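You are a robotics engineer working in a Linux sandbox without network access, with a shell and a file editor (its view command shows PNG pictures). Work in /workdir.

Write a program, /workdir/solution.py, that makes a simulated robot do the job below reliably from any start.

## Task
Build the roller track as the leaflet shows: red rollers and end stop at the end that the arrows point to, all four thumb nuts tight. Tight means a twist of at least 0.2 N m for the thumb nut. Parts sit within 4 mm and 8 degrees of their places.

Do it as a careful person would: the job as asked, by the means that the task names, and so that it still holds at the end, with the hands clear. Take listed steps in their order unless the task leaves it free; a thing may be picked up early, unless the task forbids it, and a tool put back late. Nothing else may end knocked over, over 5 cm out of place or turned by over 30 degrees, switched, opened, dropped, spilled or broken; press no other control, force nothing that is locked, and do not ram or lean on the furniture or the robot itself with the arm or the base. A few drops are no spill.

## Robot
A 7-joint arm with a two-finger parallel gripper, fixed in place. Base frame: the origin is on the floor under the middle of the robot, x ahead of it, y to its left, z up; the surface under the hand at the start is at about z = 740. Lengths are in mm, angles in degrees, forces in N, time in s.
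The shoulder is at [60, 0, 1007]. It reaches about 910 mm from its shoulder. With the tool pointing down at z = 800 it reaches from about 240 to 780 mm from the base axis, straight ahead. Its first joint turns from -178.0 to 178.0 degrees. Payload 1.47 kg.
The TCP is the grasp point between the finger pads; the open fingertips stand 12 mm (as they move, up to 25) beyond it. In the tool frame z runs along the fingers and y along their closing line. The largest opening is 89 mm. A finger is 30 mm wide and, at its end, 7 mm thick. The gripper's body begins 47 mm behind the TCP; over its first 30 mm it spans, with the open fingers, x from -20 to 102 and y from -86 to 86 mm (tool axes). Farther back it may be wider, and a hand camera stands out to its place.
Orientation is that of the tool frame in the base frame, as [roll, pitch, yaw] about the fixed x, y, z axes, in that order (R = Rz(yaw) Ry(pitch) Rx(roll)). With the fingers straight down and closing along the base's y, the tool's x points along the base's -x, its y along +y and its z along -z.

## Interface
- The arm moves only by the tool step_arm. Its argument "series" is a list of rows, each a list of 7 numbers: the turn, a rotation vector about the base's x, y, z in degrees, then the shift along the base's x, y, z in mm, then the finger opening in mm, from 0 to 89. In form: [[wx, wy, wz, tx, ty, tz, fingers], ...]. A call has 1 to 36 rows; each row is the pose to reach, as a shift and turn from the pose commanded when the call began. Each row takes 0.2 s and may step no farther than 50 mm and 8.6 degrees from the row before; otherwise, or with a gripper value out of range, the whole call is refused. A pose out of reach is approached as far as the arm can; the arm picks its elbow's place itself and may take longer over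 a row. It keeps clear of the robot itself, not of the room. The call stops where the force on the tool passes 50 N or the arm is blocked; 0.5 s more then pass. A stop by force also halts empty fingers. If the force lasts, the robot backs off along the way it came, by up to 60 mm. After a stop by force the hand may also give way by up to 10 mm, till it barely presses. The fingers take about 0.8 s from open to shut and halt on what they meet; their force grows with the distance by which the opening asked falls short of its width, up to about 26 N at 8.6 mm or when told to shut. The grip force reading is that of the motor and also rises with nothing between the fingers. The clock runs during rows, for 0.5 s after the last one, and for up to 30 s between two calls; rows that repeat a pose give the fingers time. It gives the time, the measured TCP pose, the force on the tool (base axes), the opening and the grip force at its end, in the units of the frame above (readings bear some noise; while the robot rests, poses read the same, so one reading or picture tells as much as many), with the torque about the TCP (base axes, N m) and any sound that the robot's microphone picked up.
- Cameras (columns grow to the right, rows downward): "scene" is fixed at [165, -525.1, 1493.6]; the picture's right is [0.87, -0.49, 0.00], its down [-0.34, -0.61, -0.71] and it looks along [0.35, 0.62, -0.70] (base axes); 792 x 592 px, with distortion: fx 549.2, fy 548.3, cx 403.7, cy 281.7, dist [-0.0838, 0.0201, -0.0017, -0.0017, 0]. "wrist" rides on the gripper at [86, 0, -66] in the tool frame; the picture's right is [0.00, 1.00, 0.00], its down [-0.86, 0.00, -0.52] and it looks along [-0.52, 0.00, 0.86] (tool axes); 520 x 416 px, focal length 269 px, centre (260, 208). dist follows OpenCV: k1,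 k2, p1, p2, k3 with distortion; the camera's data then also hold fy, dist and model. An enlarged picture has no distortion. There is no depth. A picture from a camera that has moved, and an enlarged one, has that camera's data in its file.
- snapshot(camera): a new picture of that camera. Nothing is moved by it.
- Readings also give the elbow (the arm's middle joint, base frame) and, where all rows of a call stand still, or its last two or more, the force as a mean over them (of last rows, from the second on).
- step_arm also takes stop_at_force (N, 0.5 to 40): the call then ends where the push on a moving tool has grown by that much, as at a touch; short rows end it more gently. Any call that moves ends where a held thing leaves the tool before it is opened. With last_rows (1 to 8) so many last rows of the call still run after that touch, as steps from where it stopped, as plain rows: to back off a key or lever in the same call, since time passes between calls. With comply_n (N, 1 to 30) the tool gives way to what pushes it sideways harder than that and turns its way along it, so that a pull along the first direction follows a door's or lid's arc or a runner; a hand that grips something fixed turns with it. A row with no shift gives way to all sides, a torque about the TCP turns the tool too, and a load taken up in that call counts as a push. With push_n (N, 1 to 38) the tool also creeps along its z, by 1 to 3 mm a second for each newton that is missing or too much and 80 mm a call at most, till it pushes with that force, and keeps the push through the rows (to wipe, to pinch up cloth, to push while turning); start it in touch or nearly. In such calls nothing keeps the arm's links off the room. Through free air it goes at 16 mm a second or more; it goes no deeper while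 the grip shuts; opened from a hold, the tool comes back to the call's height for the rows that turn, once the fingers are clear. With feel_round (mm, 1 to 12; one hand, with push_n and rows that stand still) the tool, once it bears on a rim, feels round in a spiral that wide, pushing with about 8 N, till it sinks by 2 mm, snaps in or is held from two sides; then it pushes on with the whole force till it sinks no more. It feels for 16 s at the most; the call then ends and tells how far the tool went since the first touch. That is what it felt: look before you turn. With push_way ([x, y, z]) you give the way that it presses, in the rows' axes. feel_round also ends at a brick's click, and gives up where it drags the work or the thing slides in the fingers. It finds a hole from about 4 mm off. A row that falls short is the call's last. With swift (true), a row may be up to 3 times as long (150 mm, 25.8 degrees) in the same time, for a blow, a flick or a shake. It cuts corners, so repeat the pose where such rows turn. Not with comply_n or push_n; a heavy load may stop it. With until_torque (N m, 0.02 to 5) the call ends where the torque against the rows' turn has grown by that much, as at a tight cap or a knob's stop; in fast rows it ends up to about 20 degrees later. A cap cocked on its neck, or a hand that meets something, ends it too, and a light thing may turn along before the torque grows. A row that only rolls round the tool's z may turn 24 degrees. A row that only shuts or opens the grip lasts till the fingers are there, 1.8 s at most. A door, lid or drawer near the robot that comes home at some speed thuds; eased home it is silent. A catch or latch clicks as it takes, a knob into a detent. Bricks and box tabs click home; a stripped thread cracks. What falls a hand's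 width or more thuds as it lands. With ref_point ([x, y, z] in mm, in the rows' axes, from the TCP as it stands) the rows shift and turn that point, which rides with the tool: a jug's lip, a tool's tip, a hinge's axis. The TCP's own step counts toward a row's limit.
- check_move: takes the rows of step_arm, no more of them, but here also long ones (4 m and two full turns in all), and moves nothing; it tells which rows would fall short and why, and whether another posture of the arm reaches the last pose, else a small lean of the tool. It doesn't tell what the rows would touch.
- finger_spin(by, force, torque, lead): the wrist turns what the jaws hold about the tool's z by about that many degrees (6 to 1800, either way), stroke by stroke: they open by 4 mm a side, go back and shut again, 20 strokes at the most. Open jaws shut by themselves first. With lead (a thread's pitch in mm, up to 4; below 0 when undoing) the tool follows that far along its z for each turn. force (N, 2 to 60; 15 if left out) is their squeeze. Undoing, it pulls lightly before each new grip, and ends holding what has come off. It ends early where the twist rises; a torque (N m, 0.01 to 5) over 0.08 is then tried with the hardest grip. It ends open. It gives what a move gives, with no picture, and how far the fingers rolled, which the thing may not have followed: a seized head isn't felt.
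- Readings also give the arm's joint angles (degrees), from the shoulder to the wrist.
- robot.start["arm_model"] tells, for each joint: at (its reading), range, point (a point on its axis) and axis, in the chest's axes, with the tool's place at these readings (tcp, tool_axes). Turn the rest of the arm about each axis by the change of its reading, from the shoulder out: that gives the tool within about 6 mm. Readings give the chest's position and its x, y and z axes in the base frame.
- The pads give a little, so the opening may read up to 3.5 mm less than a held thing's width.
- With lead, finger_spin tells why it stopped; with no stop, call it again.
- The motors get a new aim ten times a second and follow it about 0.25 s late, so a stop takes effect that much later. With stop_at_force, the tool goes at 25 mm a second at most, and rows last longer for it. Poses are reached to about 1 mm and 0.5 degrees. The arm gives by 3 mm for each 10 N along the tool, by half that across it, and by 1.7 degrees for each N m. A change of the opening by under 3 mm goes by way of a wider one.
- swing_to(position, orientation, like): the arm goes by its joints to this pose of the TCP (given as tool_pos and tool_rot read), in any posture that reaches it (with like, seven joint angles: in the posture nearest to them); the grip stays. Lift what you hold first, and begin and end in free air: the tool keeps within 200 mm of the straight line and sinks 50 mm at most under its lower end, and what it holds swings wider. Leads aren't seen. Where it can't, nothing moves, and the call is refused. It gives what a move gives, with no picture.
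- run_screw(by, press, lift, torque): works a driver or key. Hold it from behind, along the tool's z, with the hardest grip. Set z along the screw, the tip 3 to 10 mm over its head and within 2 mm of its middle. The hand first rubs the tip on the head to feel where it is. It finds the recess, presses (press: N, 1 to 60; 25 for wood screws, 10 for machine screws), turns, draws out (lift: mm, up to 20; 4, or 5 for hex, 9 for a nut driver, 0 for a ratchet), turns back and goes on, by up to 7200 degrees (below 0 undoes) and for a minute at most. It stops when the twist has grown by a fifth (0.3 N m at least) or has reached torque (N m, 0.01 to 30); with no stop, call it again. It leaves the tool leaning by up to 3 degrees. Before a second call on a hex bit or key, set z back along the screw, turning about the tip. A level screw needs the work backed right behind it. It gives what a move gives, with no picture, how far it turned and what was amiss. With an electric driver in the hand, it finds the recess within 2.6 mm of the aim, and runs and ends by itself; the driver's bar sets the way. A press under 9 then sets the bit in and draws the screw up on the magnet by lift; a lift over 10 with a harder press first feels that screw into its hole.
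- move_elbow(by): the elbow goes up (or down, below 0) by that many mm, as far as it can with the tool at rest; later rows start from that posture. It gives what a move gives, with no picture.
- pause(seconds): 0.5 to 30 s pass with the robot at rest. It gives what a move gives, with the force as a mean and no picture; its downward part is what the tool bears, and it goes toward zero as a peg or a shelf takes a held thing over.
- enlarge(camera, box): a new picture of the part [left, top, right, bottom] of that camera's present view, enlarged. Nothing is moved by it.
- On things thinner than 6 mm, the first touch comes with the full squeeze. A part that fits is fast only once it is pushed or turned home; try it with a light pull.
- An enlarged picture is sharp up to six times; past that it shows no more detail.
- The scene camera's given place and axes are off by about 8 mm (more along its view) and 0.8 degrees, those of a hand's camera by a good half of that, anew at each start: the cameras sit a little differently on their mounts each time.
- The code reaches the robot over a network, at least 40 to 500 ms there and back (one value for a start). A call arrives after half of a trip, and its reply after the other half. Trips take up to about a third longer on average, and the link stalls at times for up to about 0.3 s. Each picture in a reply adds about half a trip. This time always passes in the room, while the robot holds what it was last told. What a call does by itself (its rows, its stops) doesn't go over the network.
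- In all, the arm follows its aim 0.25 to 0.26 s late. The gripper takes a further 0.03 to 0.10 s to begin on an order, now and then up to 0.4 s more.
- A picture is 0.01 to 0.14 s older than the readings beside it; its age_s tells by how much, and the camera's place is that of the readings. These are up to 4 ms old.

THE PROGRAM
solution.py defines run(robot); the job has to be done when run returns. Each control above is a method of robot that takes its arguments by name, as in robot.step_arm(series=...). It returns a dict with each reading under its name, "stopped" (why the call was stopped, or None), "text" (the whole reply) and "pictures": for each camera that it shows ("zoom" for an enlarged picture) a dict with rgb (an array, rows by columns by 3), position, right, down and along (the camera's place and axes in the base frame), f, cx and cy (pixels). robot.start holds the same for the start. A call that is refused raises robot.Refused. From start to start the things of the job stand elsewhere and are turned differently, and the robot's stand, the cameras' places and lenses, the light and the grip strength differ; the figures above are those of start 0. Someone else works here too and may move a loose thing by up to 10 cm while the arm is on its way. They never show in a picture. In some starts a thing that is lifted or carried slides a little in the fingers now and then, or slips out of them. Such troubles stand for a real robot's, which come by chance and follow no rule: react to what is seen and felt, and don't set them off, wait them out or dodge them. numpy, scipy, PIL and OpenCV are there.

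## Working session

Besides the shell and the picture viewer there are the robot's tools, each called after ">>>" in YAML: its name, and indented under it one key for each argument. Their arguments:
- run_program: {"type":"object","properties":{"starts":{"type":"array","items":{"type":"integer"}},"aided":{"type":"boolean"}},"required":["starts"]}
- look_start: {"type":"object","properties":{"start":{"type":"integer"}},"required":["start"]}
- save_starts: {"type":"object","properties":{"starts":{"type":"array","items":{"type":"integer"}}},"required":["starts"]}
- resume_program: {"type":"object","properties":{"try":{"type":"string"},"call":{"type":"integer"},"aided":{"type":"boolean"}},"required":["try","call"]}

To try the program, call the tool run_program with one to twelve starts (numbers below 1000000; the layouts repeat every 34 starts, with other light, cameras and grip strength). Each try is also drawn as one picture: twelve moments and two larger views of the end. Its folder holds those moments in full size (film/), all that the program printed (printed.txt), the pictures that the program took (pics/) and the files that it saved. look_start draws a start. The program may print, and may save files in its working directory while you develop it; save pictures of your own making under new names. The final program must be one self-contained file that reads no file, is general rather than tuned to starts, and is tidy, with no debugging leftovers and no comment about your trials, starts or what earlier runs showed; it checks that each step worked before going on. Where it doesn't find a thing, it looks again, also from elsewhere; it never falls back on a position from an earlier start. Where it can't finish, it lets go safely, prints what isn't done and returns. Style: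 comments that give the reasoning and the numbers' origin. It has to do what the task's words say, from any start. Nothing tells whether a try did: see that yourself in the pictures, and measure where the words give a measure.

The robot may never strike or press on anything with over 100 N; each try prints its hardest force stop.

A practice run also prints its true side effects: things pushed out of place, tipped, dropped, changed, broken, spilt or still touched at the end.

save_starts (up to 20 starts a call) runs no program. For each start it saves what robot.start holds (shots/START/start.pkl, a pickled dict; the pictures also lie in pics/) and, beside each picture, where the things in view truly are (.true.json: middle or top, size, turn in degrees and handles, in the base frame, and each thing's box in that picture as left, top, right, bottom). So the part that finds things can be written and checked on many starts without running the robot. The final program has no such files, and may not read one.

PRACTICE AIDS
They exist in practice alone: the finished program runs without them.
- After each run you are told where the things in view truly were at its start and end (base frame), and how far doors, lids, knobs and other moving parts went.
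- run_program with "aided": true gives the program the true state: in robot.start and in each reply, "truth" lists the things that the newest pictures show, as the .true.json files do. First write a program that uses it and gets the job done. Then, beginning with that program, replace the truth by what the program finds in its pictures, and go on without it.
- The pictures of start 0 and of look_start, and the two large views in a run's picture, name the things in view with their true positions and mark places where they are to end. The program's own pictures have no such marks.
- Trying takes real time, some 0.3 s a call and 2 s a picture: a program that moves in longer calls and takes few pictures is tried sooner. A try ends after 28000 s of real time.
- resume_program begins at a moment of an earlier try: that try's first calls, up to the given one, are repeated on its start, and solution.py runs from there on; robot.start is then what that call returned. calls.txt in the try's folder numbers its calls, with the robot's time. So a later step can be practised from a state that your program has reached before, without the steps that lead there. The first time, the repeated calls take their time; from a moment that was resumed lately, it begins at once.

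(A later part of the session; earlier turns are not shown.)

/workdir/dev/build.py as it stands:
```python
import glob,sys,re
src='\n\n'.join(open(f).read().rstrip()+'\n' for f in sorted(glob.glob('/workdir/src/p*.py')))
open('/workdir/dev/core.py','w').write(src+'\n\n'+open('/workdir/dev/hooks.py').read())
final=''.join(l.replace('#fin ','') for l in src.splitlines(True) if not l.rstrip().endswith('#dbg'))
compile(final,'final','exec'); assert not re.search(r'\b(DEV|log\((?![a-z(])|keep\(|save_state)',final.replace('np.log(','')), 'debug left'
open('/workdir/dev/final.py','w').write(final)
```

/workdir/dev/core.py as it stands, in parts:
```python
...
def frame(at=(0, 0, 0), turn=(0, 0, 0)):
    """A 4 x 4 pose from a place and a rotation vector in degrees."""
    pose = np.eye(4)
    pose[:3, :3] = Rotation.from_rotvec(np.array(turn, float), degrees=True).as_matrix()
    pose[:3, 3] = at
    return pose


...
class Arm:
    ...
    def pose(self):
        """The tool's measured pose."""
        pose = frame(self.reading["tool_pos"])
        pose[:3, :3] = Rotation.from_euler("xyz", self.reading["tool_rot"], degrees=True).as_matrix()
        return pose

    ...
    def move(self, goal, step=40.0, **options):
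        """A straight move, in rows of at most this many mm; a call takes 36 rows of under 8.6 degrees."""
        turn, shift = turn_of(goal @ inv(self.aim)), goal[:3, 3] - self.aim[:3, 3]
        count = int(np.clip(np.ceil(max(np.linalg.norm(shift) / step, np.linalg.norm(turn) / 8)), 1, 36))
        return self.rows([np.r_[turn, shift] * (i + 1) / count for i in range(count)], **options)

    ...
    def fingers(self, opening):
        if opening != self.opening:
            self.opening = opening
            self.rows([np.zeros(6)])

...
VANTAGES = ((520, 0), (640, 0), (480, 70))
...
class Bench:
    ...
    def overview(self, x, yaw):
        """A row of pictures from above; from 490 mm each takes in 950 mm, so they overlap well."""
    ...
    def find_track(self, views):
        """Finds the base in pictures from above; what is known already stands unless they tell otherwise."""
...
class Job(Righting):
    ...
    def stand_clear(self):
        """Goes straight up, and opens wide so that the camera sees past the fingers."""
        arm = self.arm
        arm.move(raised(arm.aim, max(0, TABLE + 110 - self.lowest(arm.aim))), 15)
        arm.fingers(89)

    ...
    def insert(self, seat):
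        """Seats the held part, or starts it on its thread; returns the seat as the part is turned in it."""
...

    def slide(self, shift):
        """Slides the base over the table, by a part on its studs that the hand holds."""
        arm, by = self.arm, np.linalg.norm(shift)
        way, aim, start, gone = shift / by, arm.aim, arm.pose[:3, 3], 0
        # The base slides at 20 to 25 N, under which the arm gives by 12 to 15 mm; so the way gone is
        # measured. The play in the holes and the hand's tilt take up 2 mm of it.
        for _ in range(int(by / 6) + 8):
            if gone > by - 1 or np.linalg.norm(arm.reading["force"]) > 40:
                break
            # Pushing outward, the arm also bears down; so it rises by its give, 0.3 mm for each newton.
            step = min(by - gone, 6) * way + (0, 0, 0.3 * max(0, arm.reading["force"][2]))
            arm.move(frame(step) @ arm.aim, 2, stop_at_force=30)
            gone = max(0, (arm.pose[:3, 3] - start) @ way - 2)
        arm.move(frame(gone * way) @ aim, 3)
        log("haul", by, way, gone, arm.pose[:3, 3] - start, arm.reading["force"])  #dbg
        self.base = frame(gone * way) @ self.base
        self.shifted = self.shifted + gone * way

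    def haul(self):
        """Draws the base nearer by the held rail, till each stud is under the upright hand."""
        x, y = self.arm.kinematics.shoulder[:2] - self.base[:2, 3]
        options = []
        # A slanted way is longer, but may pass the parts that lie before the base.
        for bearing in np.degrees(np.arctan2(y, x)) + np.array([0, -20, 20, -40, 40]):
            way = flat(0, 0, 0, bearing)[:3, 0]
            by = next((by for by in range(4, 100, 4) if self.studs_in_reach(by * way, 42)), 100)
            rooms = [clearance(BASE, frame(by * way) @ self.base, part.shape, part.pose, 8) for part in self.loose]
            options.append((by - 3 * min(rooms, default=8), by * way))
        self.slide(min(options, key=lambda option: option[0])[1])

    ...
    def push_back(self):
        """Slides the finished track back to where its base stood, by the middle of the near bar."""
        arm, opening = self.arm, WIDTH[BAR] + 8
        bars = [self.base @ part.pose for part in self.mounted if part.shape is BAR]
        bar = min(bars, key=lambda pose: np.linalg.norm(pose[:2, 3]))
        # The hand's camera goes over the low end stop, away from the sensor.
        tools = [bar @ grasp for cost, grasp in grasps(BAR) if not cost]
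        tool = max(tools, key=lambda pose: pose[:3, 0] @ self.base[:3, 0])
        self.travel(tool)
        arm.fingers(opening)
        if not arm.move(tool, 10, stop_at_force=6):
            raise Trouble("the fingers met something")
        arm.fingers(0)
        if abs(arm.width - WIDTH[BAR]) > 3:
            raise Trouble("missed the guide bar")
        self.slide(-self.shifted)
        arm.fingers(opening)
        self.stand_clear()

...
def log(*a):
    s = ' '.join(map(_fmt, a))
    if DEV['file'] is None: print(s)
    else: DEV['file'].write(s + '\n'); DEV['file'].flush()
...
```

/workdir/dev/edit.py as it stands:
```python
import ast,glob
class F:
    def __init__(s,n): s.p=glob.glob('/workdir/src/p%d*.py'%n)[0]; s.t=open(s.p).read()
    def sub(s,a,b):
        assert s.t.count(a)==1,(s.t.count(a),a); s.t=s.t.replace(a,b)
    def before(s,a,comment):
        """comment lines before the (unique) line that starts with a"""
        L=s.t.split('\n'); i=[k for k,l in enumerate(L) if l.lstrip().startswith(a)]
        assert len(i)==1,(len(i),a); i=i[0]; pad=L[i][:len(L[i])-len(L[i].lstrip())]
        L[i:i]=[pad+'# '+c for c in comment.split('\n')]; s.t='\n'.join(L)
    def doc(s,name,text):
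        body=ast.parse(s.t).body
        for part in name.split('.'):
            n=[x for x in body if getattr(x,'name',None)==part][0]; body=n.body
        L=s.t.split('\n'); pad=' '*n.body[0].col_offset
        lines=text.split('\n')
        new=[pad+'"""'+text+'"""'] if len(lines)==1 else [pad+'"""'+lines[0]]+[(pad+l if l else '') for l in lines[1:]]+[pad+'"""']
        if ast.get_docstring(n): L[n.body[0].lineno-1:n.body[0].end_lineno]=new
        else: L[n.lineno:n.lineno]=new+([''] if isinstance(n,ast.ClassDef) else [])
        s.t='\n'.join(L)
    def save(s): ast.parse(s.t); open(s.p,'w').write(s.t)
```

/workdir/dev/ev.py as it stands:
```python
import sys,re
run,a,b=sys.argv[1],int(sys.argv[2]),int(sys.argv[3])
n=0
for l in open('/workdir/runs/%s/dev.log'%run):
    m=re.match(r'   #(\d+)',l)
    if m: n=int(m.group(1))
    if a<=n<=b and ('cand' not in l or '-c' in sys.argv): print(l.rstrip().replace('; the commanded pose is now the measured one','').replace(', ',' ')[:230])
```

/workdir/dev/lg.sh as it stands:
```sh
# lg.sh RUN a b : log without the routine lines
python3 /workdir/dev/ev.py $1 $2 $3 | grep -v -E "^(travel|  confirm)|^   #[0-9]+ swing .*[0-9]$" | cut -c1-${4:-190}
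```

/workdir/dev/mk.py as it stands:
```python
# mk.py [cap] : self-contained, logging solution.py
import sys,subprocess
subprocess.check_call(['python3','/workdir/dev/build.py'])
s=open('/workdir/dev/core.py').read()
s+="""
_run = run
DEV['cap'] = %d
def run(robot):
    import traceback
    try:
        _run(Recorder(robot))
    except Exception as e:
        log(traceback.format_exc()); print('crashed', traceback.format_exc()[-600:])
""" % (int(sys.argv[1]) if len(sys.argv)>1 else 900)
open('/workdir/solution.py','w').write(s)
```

View /workdir/runs/041_start28/film.png

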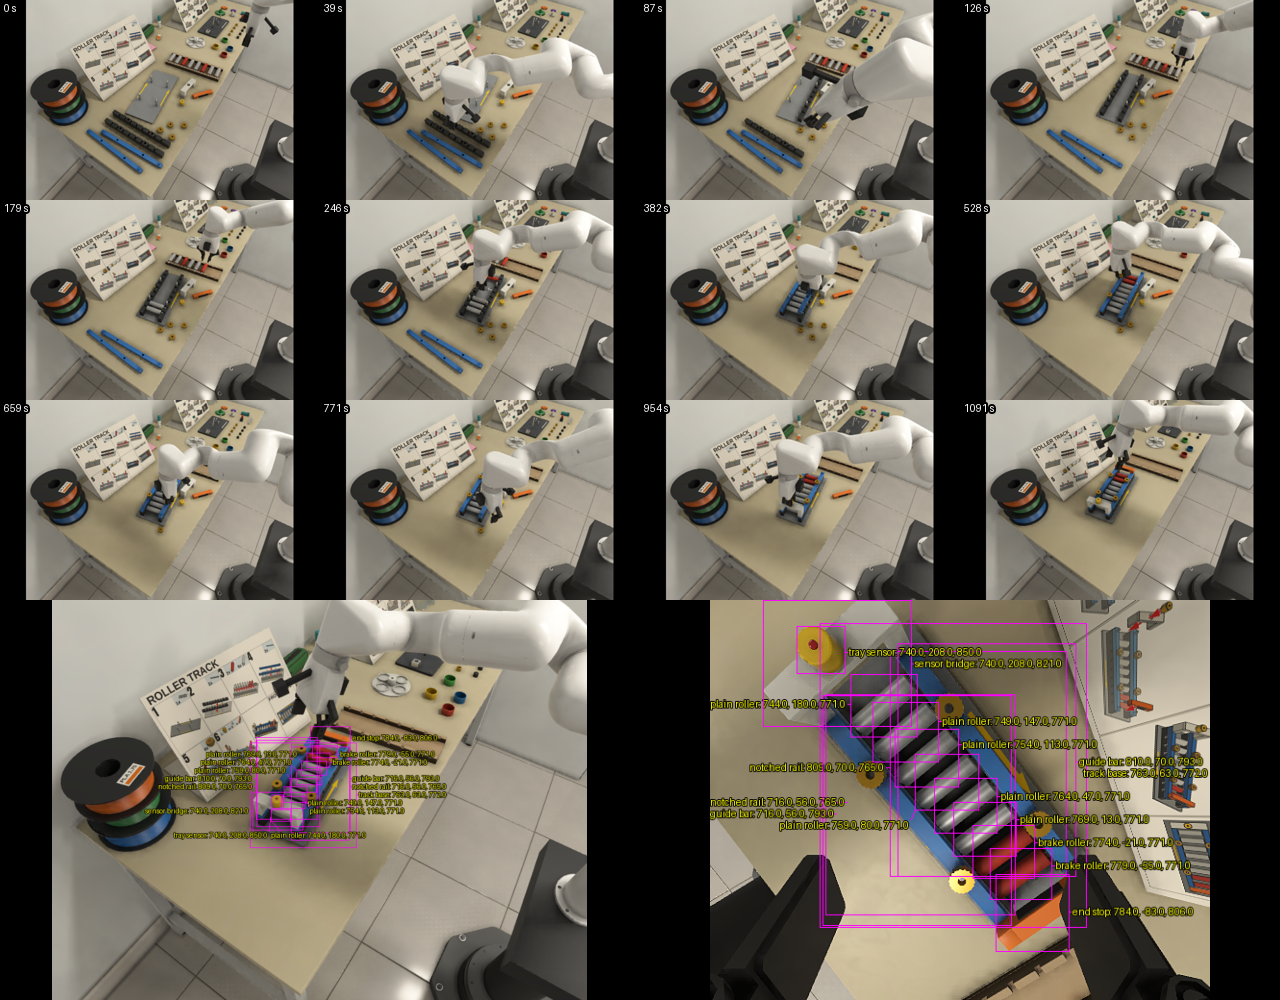

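```bash
cd /workdir && bash dev/lg.sh 041_start96 44 62 200 | grep -v "lumps\|fits" | head -40; echo ....; bash dev/lg.sh 041_start96 100 120 200 | grep -v "lumps\|fits" | head -40; echo ....;  bash dev/lg.sh 041_start96 350 357 200 | head -20; bash dev/lg.sh 041_start28 398 401 200
```

```text
inspect 0.65 [nan nan nan nan]
===== 0 notched rail 51 tilt 0.00 [-247.86  -80.67   -0.06]
grasp 32.09 30 [31.08 -0.   36.29] [ 21.94  -0.   178.66]
  gain 0.00 (0.00 0.00)
check notched rail 0.87 0.90 0.82 moved [-0.09 -0.39  0.21] [-0.    0.    0.02] err [nan nan nan nan]
grasp 30.93 30 [31.08 -0.   36.29] [ 21.94  -0.   178.66]
   #54 step_ [0.0 -0.0 0.0 -6.4 0.3 -33.0 30.0] t 101.90 [603.7 297.5 803.1] [179.9 -14.1 0.8] F [-0.4 0.1 -0.3] g 29.60 0.10
  gain 0.00 (0.00 0.00)
check notched rail 0.80 0.87 0.75 moved [ 0.09 -0.   -0.03] [ 0.  0. -0.] err [nan nan nan nan]
   #56 step_ [0.0 -0.0 -0.0 6.4 0.1 -26.0 30.0] t 104.60 [609.8 297.6 786.3] [-180.0 -14.1 0.8] F [0.0 -0.1 -0.4] g 29.60 0.10 stopped in row 6: the force
met 0 [ 1.32 -1.39 -9.71]
   #57 step_ [0.0 0.0 -0.0 -1.9 -0.0 7.8 30.0] t 105.70 [607.1 297.4 793.3] [179.9 -14.1 0.8] F [0.0 -0.1 0.5] g 29.60 0.10
   #58 step_ [-0.0 0.1 -0.2 3.0 -2.6 -17.5 30.0] t 107.40 [609.1 295.2 785.6] [179.9 -14.1 0.8] F [0.5 0.4 0.4] g 29.60 0.00 stopped in row 4: the force
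met 1.20 [ 0.44  1.   -9.2 ]
   #59 step_ [0.0 0.0 -0.0 -1.9 -0.0 7.8 30.0] t 108.40 [605.6 294.9 793.6] [179.9 -14.1 0.8] F [-0.3 -0.1 0.6] g 29.60 0.10
   #60 step_ [0.1 0.1 -0.2 3.7 2.2 -16.8 30.0] t 110.10 [608.8 296.9 785.4] [-180.0 -14.1 0.2] F [0.1 -0.2 1.1] g 29.60 0.00 stopped in row 4: the force
met -1.20 [ 0.12 -0.7  -9.08]
   #61 step_ [-0.0 -0.0 -0.0 -1.9 -0.0 7.8 30.0] t 111.30 [604.8 295.8 792.4] [179.9 -14.0 0.3] F [-0.1 0.6 -0.7] g 29.60 0.10
TROUBLE the fingers met something 61
   #62 step_ [-0.0 -0.0 -0.0 -6.1 -0.0 24.2 30.0] t 112.90 [599.7 297.0 817.4] [179.9 -14.0 0.3] F [0.6 -0.9 -0.9] g 29.60 0.00
....
inspect 0.65 [nan nan nan nan]
===== 0 notched rail 103 tilt 0.00 [-247.8   -80.78   -0.23]
grasp 5.15 26 [-0.   -0.   34.13] [ -0.  -0. 180.]
  gain 0.00 (0.00 0.00)
check notched rail 0.81 0.88 0.83 moved [ 0.33 -0.4  -0.25] [-0.  0.  0.] err [nan nan nan nan]
grasp 6.00 23 [-0.   -0.   34.13] [ -0.  -0. 180.]
   #106 step_ [0.0 -0.0 0.0 -0.3 0.4 -31.5 23.0] t 208.30 [643.0 295.4 803.6] [-180.0 0.2 0.8] F [0.3 -0.6 -0.1] g 23.20 0.00
  gain 0.00 (0.00 0.00)
check notched rail 0.78 0.88 0.83 moved [-0.03 -0.19 -0.1 ] [-0.    0.    0.01] err [nan nan nan nan]
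   #108 step_ [0.0 -0.0 0.0 0.0 0.2 -26.9 23.0] t 210.90 [641.5 296.3 773.3] [-180.0 0.2 0.8] F [-0.1 -0.2 0.6] g 23.20 0.00
   #109 step_ [0.0 0.0 0.0 0.0 0.0 0.0 0.0] t 212.10 [641.5 296.2 773.3] [-180.0 0.2 0.7] F [0.0 0.3 1.7] g 18.10 28.00
   #110 step_ [-0.0 0.0 -0.0 0.0 0.0 16.0 0.0] t 213.50 [642.1 297.0 788.7] [179.9 0.2 0.8] F [-0.1 0.2 -1.5] g 18.10 27.60
   #111 step_ [-0.0 0.0 -0.0 0.0 0.0 64.1 0.0] t 215.70 [644.4 297.5 852.5] [180.0 0.2 0.8] F [0.2 0.1 -2.3] g 18.10 27.70
measure (0.62 0.98 0.81) slid [ -3.15   0.3  -10.8 ] [-0.06  2.52 -0.18] base 0.62 [-0.19  0.08 -0.  ] -0.05 err [nan nan nan nan]
   #114 step_ [2.5 0.4 0.1 0.2 1.5 0.3 0.0] t 220.20 [714.0 54.1 852.9] [-179.8 1.2 -80.8] F [0.6 0.0 -2.4] g 18.10 28.20 stopped in row 1: the force
TROUBLE met something over the seat 114
   #115 step_ [0.0 -0.0 0.0 0.0 0.0 15.7 0.0] t 221.40 [714.0 54.4 868.9] [-180.0 0.1 -80.8] F [-0.2 0.3 -1.4] g 18.10 27.70
   #117 step_ [-0.0 0.0 -0.0 0.0 0.0 -89.9 0.0] t 229.20 [643.0 296.6 790.3] [179.8 -0.1 0.9] F [-0.2 -0.1 -0.9] g 18.10 27.90 stopped in row 6: the force
set down 16.37 18.10
   #118 step_ [0.0 0.0 0.0 0.0 0.0 0.0 21.6] t 231.10 [642.9 296.4 790.4] [179.8 -0.2 0.8] F [-0.5 -0.2 -0.1] g 21.60 0.10
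   #119 step_ [-0.0 0.0 -0.0 0.0 0.0 0.0 21.6] t 232.10 [642.8 296.4 790.3] [179.8 -0.2 0.8] F [-0.3 -0.2 -0.2] g 21.60 0.00
   #120 step_ [-0.0 0.0 -0.0 -0.1 0.1 30.0 21.6] t 234.30 [641.5 295.9 820.0] [179.8 -0.2 0.8] F [-0.4 0.4 0.2] g 21.60 0.00
....
   #351 step_ [0.0 -0.0 0.0 8.6 5.1 -48.0 30.0] t 600.10 [672.0 375.4 797.5] [-180.0 0.0 2.7] F [-0.1 0.6 -0.2] g 29.40 0.00
  gain 0.00 (0.00 0.00)
check guide bar 0.90 0.97 0.83 moved [ 0.29 -0.09  0.21] [ 0.   -0.   -0.02] err [nan nan nan nan]
   #353 step_ [0.0 -0.0 -0.0 0.3 -0.1 -27.3 30.0] t 602.60 [669.8 376.1 770.8] [-180.0 -0.1 2.7] F [-0.3 0.3 0.0] g 29.40 0.10
   #354 step_ [0.0 0.0 0.0 0.0 0.0 0.0 0.0] t 604.00 [670.0 376.1 771.1] [-180.0 -0.1 2.7] F [1.1 0.1 1.0] g 18.00 28.40
   #355 step_ [-0.0 -0.0 0.0 0.0 0.0 16.0 0.0] t 605.30 [670.7 377.0 786.8] [-180.0 -0.1 2.7] F [-0.5 -0.3 -1.1] g 18.30 0.10
   #356 step_ [-0.0 -0.0 0.0 -8.5 -5.2 65.6 0.0] t 606.50 [670.1 377.1 799.0] [-179.8 -0.5 2.7] F [0.6 0.7 2.3] g 0.00 22.60 stopped in row 2: the held thing left the tool
TROUBLE stopped on the way up 356
   #357 step_ [0.0 0.0 0.0 0.0 0.0 0.0 4.0] t 607.70 [668.9 375.7 795.4] [179.6 -0.1 2.7] F [-0.3 0.2 -0.1] g 4.00 0.00
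   #398 step_ [0.0 0.0 -0.0 0.0 0.0 25.0 0.0] t 741.80 [607.8 229.1 792.9] [-179.9 0.2 74.9] F [0.5 -0.3 -0.7] g 26.30 27.70
inward [ 8.53 -5.21  0.  ]
   #399 step_ [0.0 0.0 -0.0 0.0 0.0 54.9 0.0] t 743.30 [607.6 228.4 848.2] [-180.0 0.2 74.9] F [0.0 -0.2 0.0] g 0.30 16.80
   #400 swing  t 744.20 [607.7 228.8 848.3] [-180.0 0.2 74.9] F [-0.4 0.2 -0.6] g 0.30 21.50 stopped: the held thing left the tool
TROUBLE stopped on the way 400
   #401 step_ [0.0 0.0 0.0 0.0 0.0 0.0 4.3] t 745.70 [607.7 228.6 848.2] [-180.0 0.2 74.9] F [0.3 -0.5 0.0] g 3.90 0.00
```

```bash
cd /workdir && python3 - <<'E'
import sys; sys.path.insert(0,'dev')
from edit import F
f=F(7)
a=f.t.index('    def slide(self, shift):'); b=f.t.index('    def haul(self):')
f.t=f.t[:a]+'''    def slide(self, shift):
        """Slides the base over the table, by a part on its studs that the hand holds."""
        arm, by = self.arm, np.linalg.norm(shift)
        way, aim, start, gone = shift / by, arm.aim, arm.pose[:3, 3], 0
        # The base slides at 20 N, the whole track at 35, under which the arm gives by 12 to 18 mm; so
        # the way gone is measured. The play in the holes and the hand's tilt take up 2 mm of it.
        for _ in range(int(by / 4) + 10):
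            # A step of 4 mm adds 8 N, and the robot stops at 50.
            if gone > by - 1 or np.linalg.norm(arm.reading["force"]) > 41:
                break
            # Pushing outward, the arm also bears down; so it rises by its give, 0.3 mm for each newton.
            step = min(by - gone, 4) * way + (0, 0, 0.3 * max(0, arm.reading["force"][2]))
            arm.move(frame(step) @ arm.aim, 2, stop_at_force=30)
            gone = max(0, (arm.pose[:3, 3] - start) @ way - 2)
        # The hand eases off where it stands, which may be some mm beside the straight way.
        went = ((arm.pose[:3, 3] - start) - min(gone, 2) * way) * (1, 1, 0)
        arm.move(frame(went) @ aim, 3)
        log("haul", by, way, gone, went, arm.pose[:3, 3] - start, arm.reading["force"])  #dbg
        self.base, self.shifted = frame(went) @ self.base, self.shifted + went

'''+f.t[b:]
f.sub('''        arm.fingers(opening)
        self.stand_clear()

    def put(''','''        arm.fingers(opening)
        self.stand_clear()
        # The track may have turned a little on its way.
        self.find_track(self.overview(*VANTAGES[0]))

    def put(''')
f.save()
E
python3 dev/mk.py 1500
```

```text
(no output)
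```

>>> run_program:
  starts: [130,164,318]
  aided: false

```text
start 130: the program ran to its end; ended at 899 s after 545 calls; force stops 0; side effects: none; picture: runs/042_start130/film.png
truly, at the start (base frame, mm): track base middle [760.0, 63.0, 772.0], turned -81.0 degrees; notched rail middle [691.0, 275.0, 755.0], turned 0.0 degrees; guide bar middle [671.0, 376.0, 753.0], turned 2.0 degrees; notched rail middle [691.0, 329.0, 755.0], turned 1.0 degrees; guide bar middle [727.0, 423.0, 753.0], turned -3.0 degrees; plain roller middle [533.0, -262.0, 759.0], turned 6.0 degrees; plain roller middle [575.0, -258.0, 759.0], turned 6.0 degrees; plain roller middle [659.0, -249.0, 759.0], turned 6.0 degrees; plain roller middle [700.0, -245.0, 759.0], turned 6.0 degrees; plain roller middle [784.0, -237.0, 759.0], turned 6.0 degrees; plain roller middle [826.0, -232.0, 759.0], turned 6.0 degrees; brake roller middle [617.0, -253.0, 759.0], turned 6.0 degrees; brake roller middle [742.0, -241.0, 759.0], turned 6.0 degrees; end stop middle [540.0, -74.0, 750.0], turned 142.0 degrees; sensor bridge middle [621.0, -57.0, 765.0], turned -4.0 degrees; tray sensor middle [601.0, 41.0, 755.0], turned 81.0 degrees
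truly, at the end (base frame, mm): track base middle [761.0, 62.0, 772.0], turned -80.0 degrees; notched rail middle [715.0, 55.0, 765.0], turned -80.0 degrees; guide bar middle [806.0, 70.0, 793.0], turned -80.0 degrees; notched rail middle [808.0, 70.0, 765.0], turned -80.0 degrees; guide bar middle [714.0, 54.0, 793.0], turned -80.0 degrees; plain roller middle [741.0, 179.0, 771.0], turned 100.0 degrees; plain roller middle [746.0, 146.0, 771.0], turned 100.0 degrees; plain roller middle [752.0, 112.0, 771.0], turned 100.0 degrees; plain roller middle [757.0, 79.0, 771.0], turned 99.0 degrees; plain roller middle [763.0, 46.0, 771.0], turned 100.0 degrees; plain roller middle [768.0, 12.0, 771.0], turned 100.0 degrees; brake roller middle [780.0, -55.0, 771.0], turned 100.0 degrees; brake roller middle [774.0, -21.0, 771.0], turned 100.0 degrees; end stop middle [785.0, -83.0, 806.0], turned 100.0 degrees; sensor bridge middle [735.0, 207.0, 821.0], turned -80.0 degrees; tray sensor middle [734.0, 207.0, 850.0], turned 69.0 degrees
The roller track is built.

start 164: the program ran to its end; ended at 1029 s after 622 calls; force stops 0; side effects: none; picture: runs/042_start164/film.png
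truly, at the start (base frame, mm): track base middle [760.0, 63.0, 772.0], turned -81.0 degrees; notched rail middle [691.0, 275.0, 755.0], turned 0.0 degrees; guide bar middle [671.0, 376.0, 753.0], turned 2.0 degrees; notched rail middle [691.0, 329.0, 755.0], turned 1.0 degrees; guide bar middle [727.0, 423.0, 753.0], turned -3.0 degrees; plain roller middle [533.0, -262.0, 759.0], turned 6.0 degrees; plain roller middle [575.0, -258.0, 759.0], turned 6.0 degrees; plain roller middle [659.0, -249.0, 759.0], turned 6.0 degrees; plain roller middle [700.0, -245.0, 759.0], turned 6.0 degrees; plain roller middle [784.0, -237.0, 759.0], turned 6.0 degrees; plain roller middle [826.0, -232.0, 759.0], turned 6.0 degrees; brake roller middle [617.0, -253.0, 759.0], turned 6.0 degrees; brake roller middle [742.0, -241.0, 759.0], turned 6.0 degrees; end stop middle [540.0, -74.0, 750.0], turned 142.0 degrees; sensor bridge middle [621.0, -57.0, 765.0], turned -4.0 degrees; tray sensor middle [601.0, 41.0, 755.0], turned 81.0 degrees
truly, at the end (base frame, mm): track base middle [762.0, 61.0, 772.0], turned -82.0 degrees; notched rail middle [716.0, 55.0, 765.0], turned -82.0 degrees; guide bar middle [808.0, 68.0, 793.0], turned -82.0 degrees; notched rail middle [809.0, 68.0, 765.0], turned -82.0 degrees; guide bar middle [715.0, 54.0, 793.0], turned -82.0 degrees; plain roller middle [745.0, 179.0, 771.0], turned 98.0 degrees; plain roller middle [750.0, 146.0, 771.0], turned 98.0 degrees; plain roller middle [754.0, 112.0, 771.0], turned 98.0 degrees; plain roller middle [759.0, 78.0, 771.0], turned 98.0 degrees; plain roller middle [763.0, 45.0, 771.0], turned 98.0 degrees; plain roller middle [768.0, 11.0, 771.0], turned 98.0 degrees; brake roller middle [777.0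, -56.0, 771.0], turned 98.0 degrees; brake roller middle [772.0, -22.0, 771.0], turned 98.0 degrees; end stop middle [782.0, -85.0, 806.0], turned 98.0 degrees; sensor bridge middle [740.0, 207.0, 821.0], turned -81.0 degrees; tray sensor middle [740.0, 207.0, 850.0], turned 55.0 degrees
The roller track is built.

start 318: the program ran to its end; ended at 1046 s after 528 calls; force stops 0; side effects: none; picture: runs/042_start318/film.png
truly, at the start (base frame, mm): track base middle [731.0, 16.0, 772.0], turned -99.0 degrees; notched rail middle [649.0, 226.0, 755.0], turned 0.0 degrees; guide bar middle [638.0, 367.0, 753.0], turned 4.0 degrees; notched rail middle [642.0, 312.0, 755.0], turned 178.0 degrees; guide bar middle [659.0, 417.0, 753.0], turned 1.0 degrees; plain roller middle [500.0, -235.0, 759.0], turned 0.0 degrees; plain roller middle [542.0, -235.0, 759.0], turned 0.0 degrees; plain roller middle [626.0, -235.0, 759.0], turned 0.0 degrees; plain roller middle [668.0, -235.0, 759.0], turned 0.0 degrees; plain roller middle [752.0, -235.0, 759.0], turned 0.0 degrees; plain roller middle [794.0, -235.0, 759.0], turned 0.0 degrees; brake roller middle [584.0, -235.0, 759.0], turned 0.0 degrees; brake roller middle [710.0, -235.0, 759.0], turned 0.0 degrees; end stop middle [532.0, -59.0, 750.0], turned 54.0 degrees; sensor bridge middle [701.0, -337.0, 765.0], turned -113.0 degrees; tray sensor middle [580.0, 36.0, 755.0], turned -40.0 degrees
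truly, at the end (base frame, mm): track base middle [706.0, 17.0, 772.0], turned -99.0 degrees; notched rail middle [660.0, 25.0, 765.0], turned -99.0 degrees; guide bar middle [752.0, 10.0, 793.0], turned -99.0 degrees; notched rail middle [753.0, 10.0, 765.0], turned 80.0 degrees; guide bar middle [660.0, 24.0, 793.0], turned 81.0 degrees; plain roller middle [726.0, 135.0, 771.0], turned 81.0 degrees; plain roller middle [720.0, 102.0, 771.0], turned 81.0 degrees; plain roller middle [714.0, 68.0, 771.0], turned 81.0 degrees; plain roller middle [709.0, 35.0, 771.0], turned 81.0 degrees; plain roller middle [703.0, 1.0, 771.0], turned 81.0 degrees; plain roller middle [698.0, -33.0, 771.0], turned 81.0 degrees; brake roller middle [687.0, -100.0, 771.0], turned 81.0 degrees; brake roller middle [692.0, -67.0, 771.0], turned 81.0 degrees; end stop middle [682.0, -129.0, 806.0], turned 81.0 degrees; sensor bridge middle [731.0, 164.0, 821.0], turned -99.0 degrees; tray sensor middle [731.0, 164.0, 850.0], turned -35.0 degrees
The roller track is built.
```

```bash
cd /workdir; for s in 130 164 318; do echo "-- $s"; grep -h "^TROUBLE\|^haul\|^felt\|^grasp none" runs/042_start$s/dev.log | cut -c1-140; grep -A4 "^haul" runs/042_start$s/dev.log | grep "crept" | cut -c1-80;  grep "^twist" runs/042_start$s/dev.log | awk '{printf "%s %s; ", $2,$3}'; echo; done; grep -B19 "^haul" runs/042_start130/dev.log | tail -19 | grep -o "F \[[^]]*\]" | tr '\n' ' '
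cp dev/final.py solution.py; cp dev/final.py dev/final_v2.py; awk 'length>120' solution.py | wc -l
```

```text
-- 130
haul 52.00 [-0.9  -0.43 -0.  ] 52.27 [-49.89 -16.75   0.  ] [-50.5 -16.1   0.3] [-3.9, -1.5, -1.2]
haul 52.63 [ 0.95  0.32 -0.  ] 52.45 [51.   12.86  0.  ] [52.1 13.4  1. ] [2.5, -0.3, 0.6]
base crept [-2.01 -0.64  0.2 ] 1.05 0.70 [nan nan nan nan]
0.27 True; 0.27 True; 0.27 True; 0.27 True; 
-- 164
haul 52.00 [-0.9  -0.43 -0.  ] 52.01 [-48.99 -18.05   0.  ] [-49.5 -18.2   0.3] [1.1, -0.1, -1.7]
TROUBLE stopped on the way 271 
TROUBLE stopped on the way 446 
haul 52.21 [ 0.94  0.35 -0.  ] 51.95 [49.32 16.41  0.  ] [50.8 17.3  0.5] [4.1, 0.8, 0.2]
base crept [-0.84  0.25  0.11] 1.06 0.70 [nan nan nan nan]
0.27 True; 0.27 True; 0.27 True; 0.27 True; 
-- 318
haul 24.00 [-1.   -0.02 -0.  ] 23.01 [-23.    -0.55   0.  ] [-23.4   0.4  -0.2] [-0.1, 0.7, -0.8]
felt 1.07 [-1.52  0.78 -1.16]
felt 0.45 [ 1.25  1.87 -0.46]
base crept [-0.99 -0.32 -0.18] 0.16 0.71 [nan nan nan nan]
0.27 True; 0.27 True; 0.27 True; 0.27 False; 0.27 False; 0.24 True; 
F [-9.7, -1.3, 4.9] F [-19.8, -2.9, 5.7] F [-23.4, -4.2, 5.4] F [-31.1, -4.8, 7.0] F [-29.8, -4.9, 3.3] F [-29.8, -7.0, 2.9] F [-31.3, -6.3, 3.5] F [-27.6, -6.0, 1.2] F [-14.5, -4.2, -4.7] F [-24.9, -4.7, -1.9] F [-25.5, -7.3, -1.6] F [-25.0, -7.3, -0.9] F [-27.3, -7.5, -0.1] F [-26.8, -6.4, -0.2] F [-16.5, -9.5, -3.8] F [-27.3, -10.4, -0.5] F [-26.5, -9.7, -1.0] F [2.5, -0.3, 0.6] 0
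```

```bash
cd /workdir && python3 - <<'E'
import sys; sys.path.insert(0,'dev')
from edit import F
f=F(7); f.sub("(4, 4, 0, 0, 0, 1.5), mine) if hauled","(5, 5, 0, 0, 0, 3), mine) if hauled"); f.save()
E
python3 dev/build.py; cp dev/final.py solution.py; cp dev/final.py dev/final_v2.py; diff dev/final_v1.py solution.py | grep -c '^[<>]'
```

```text
88
```

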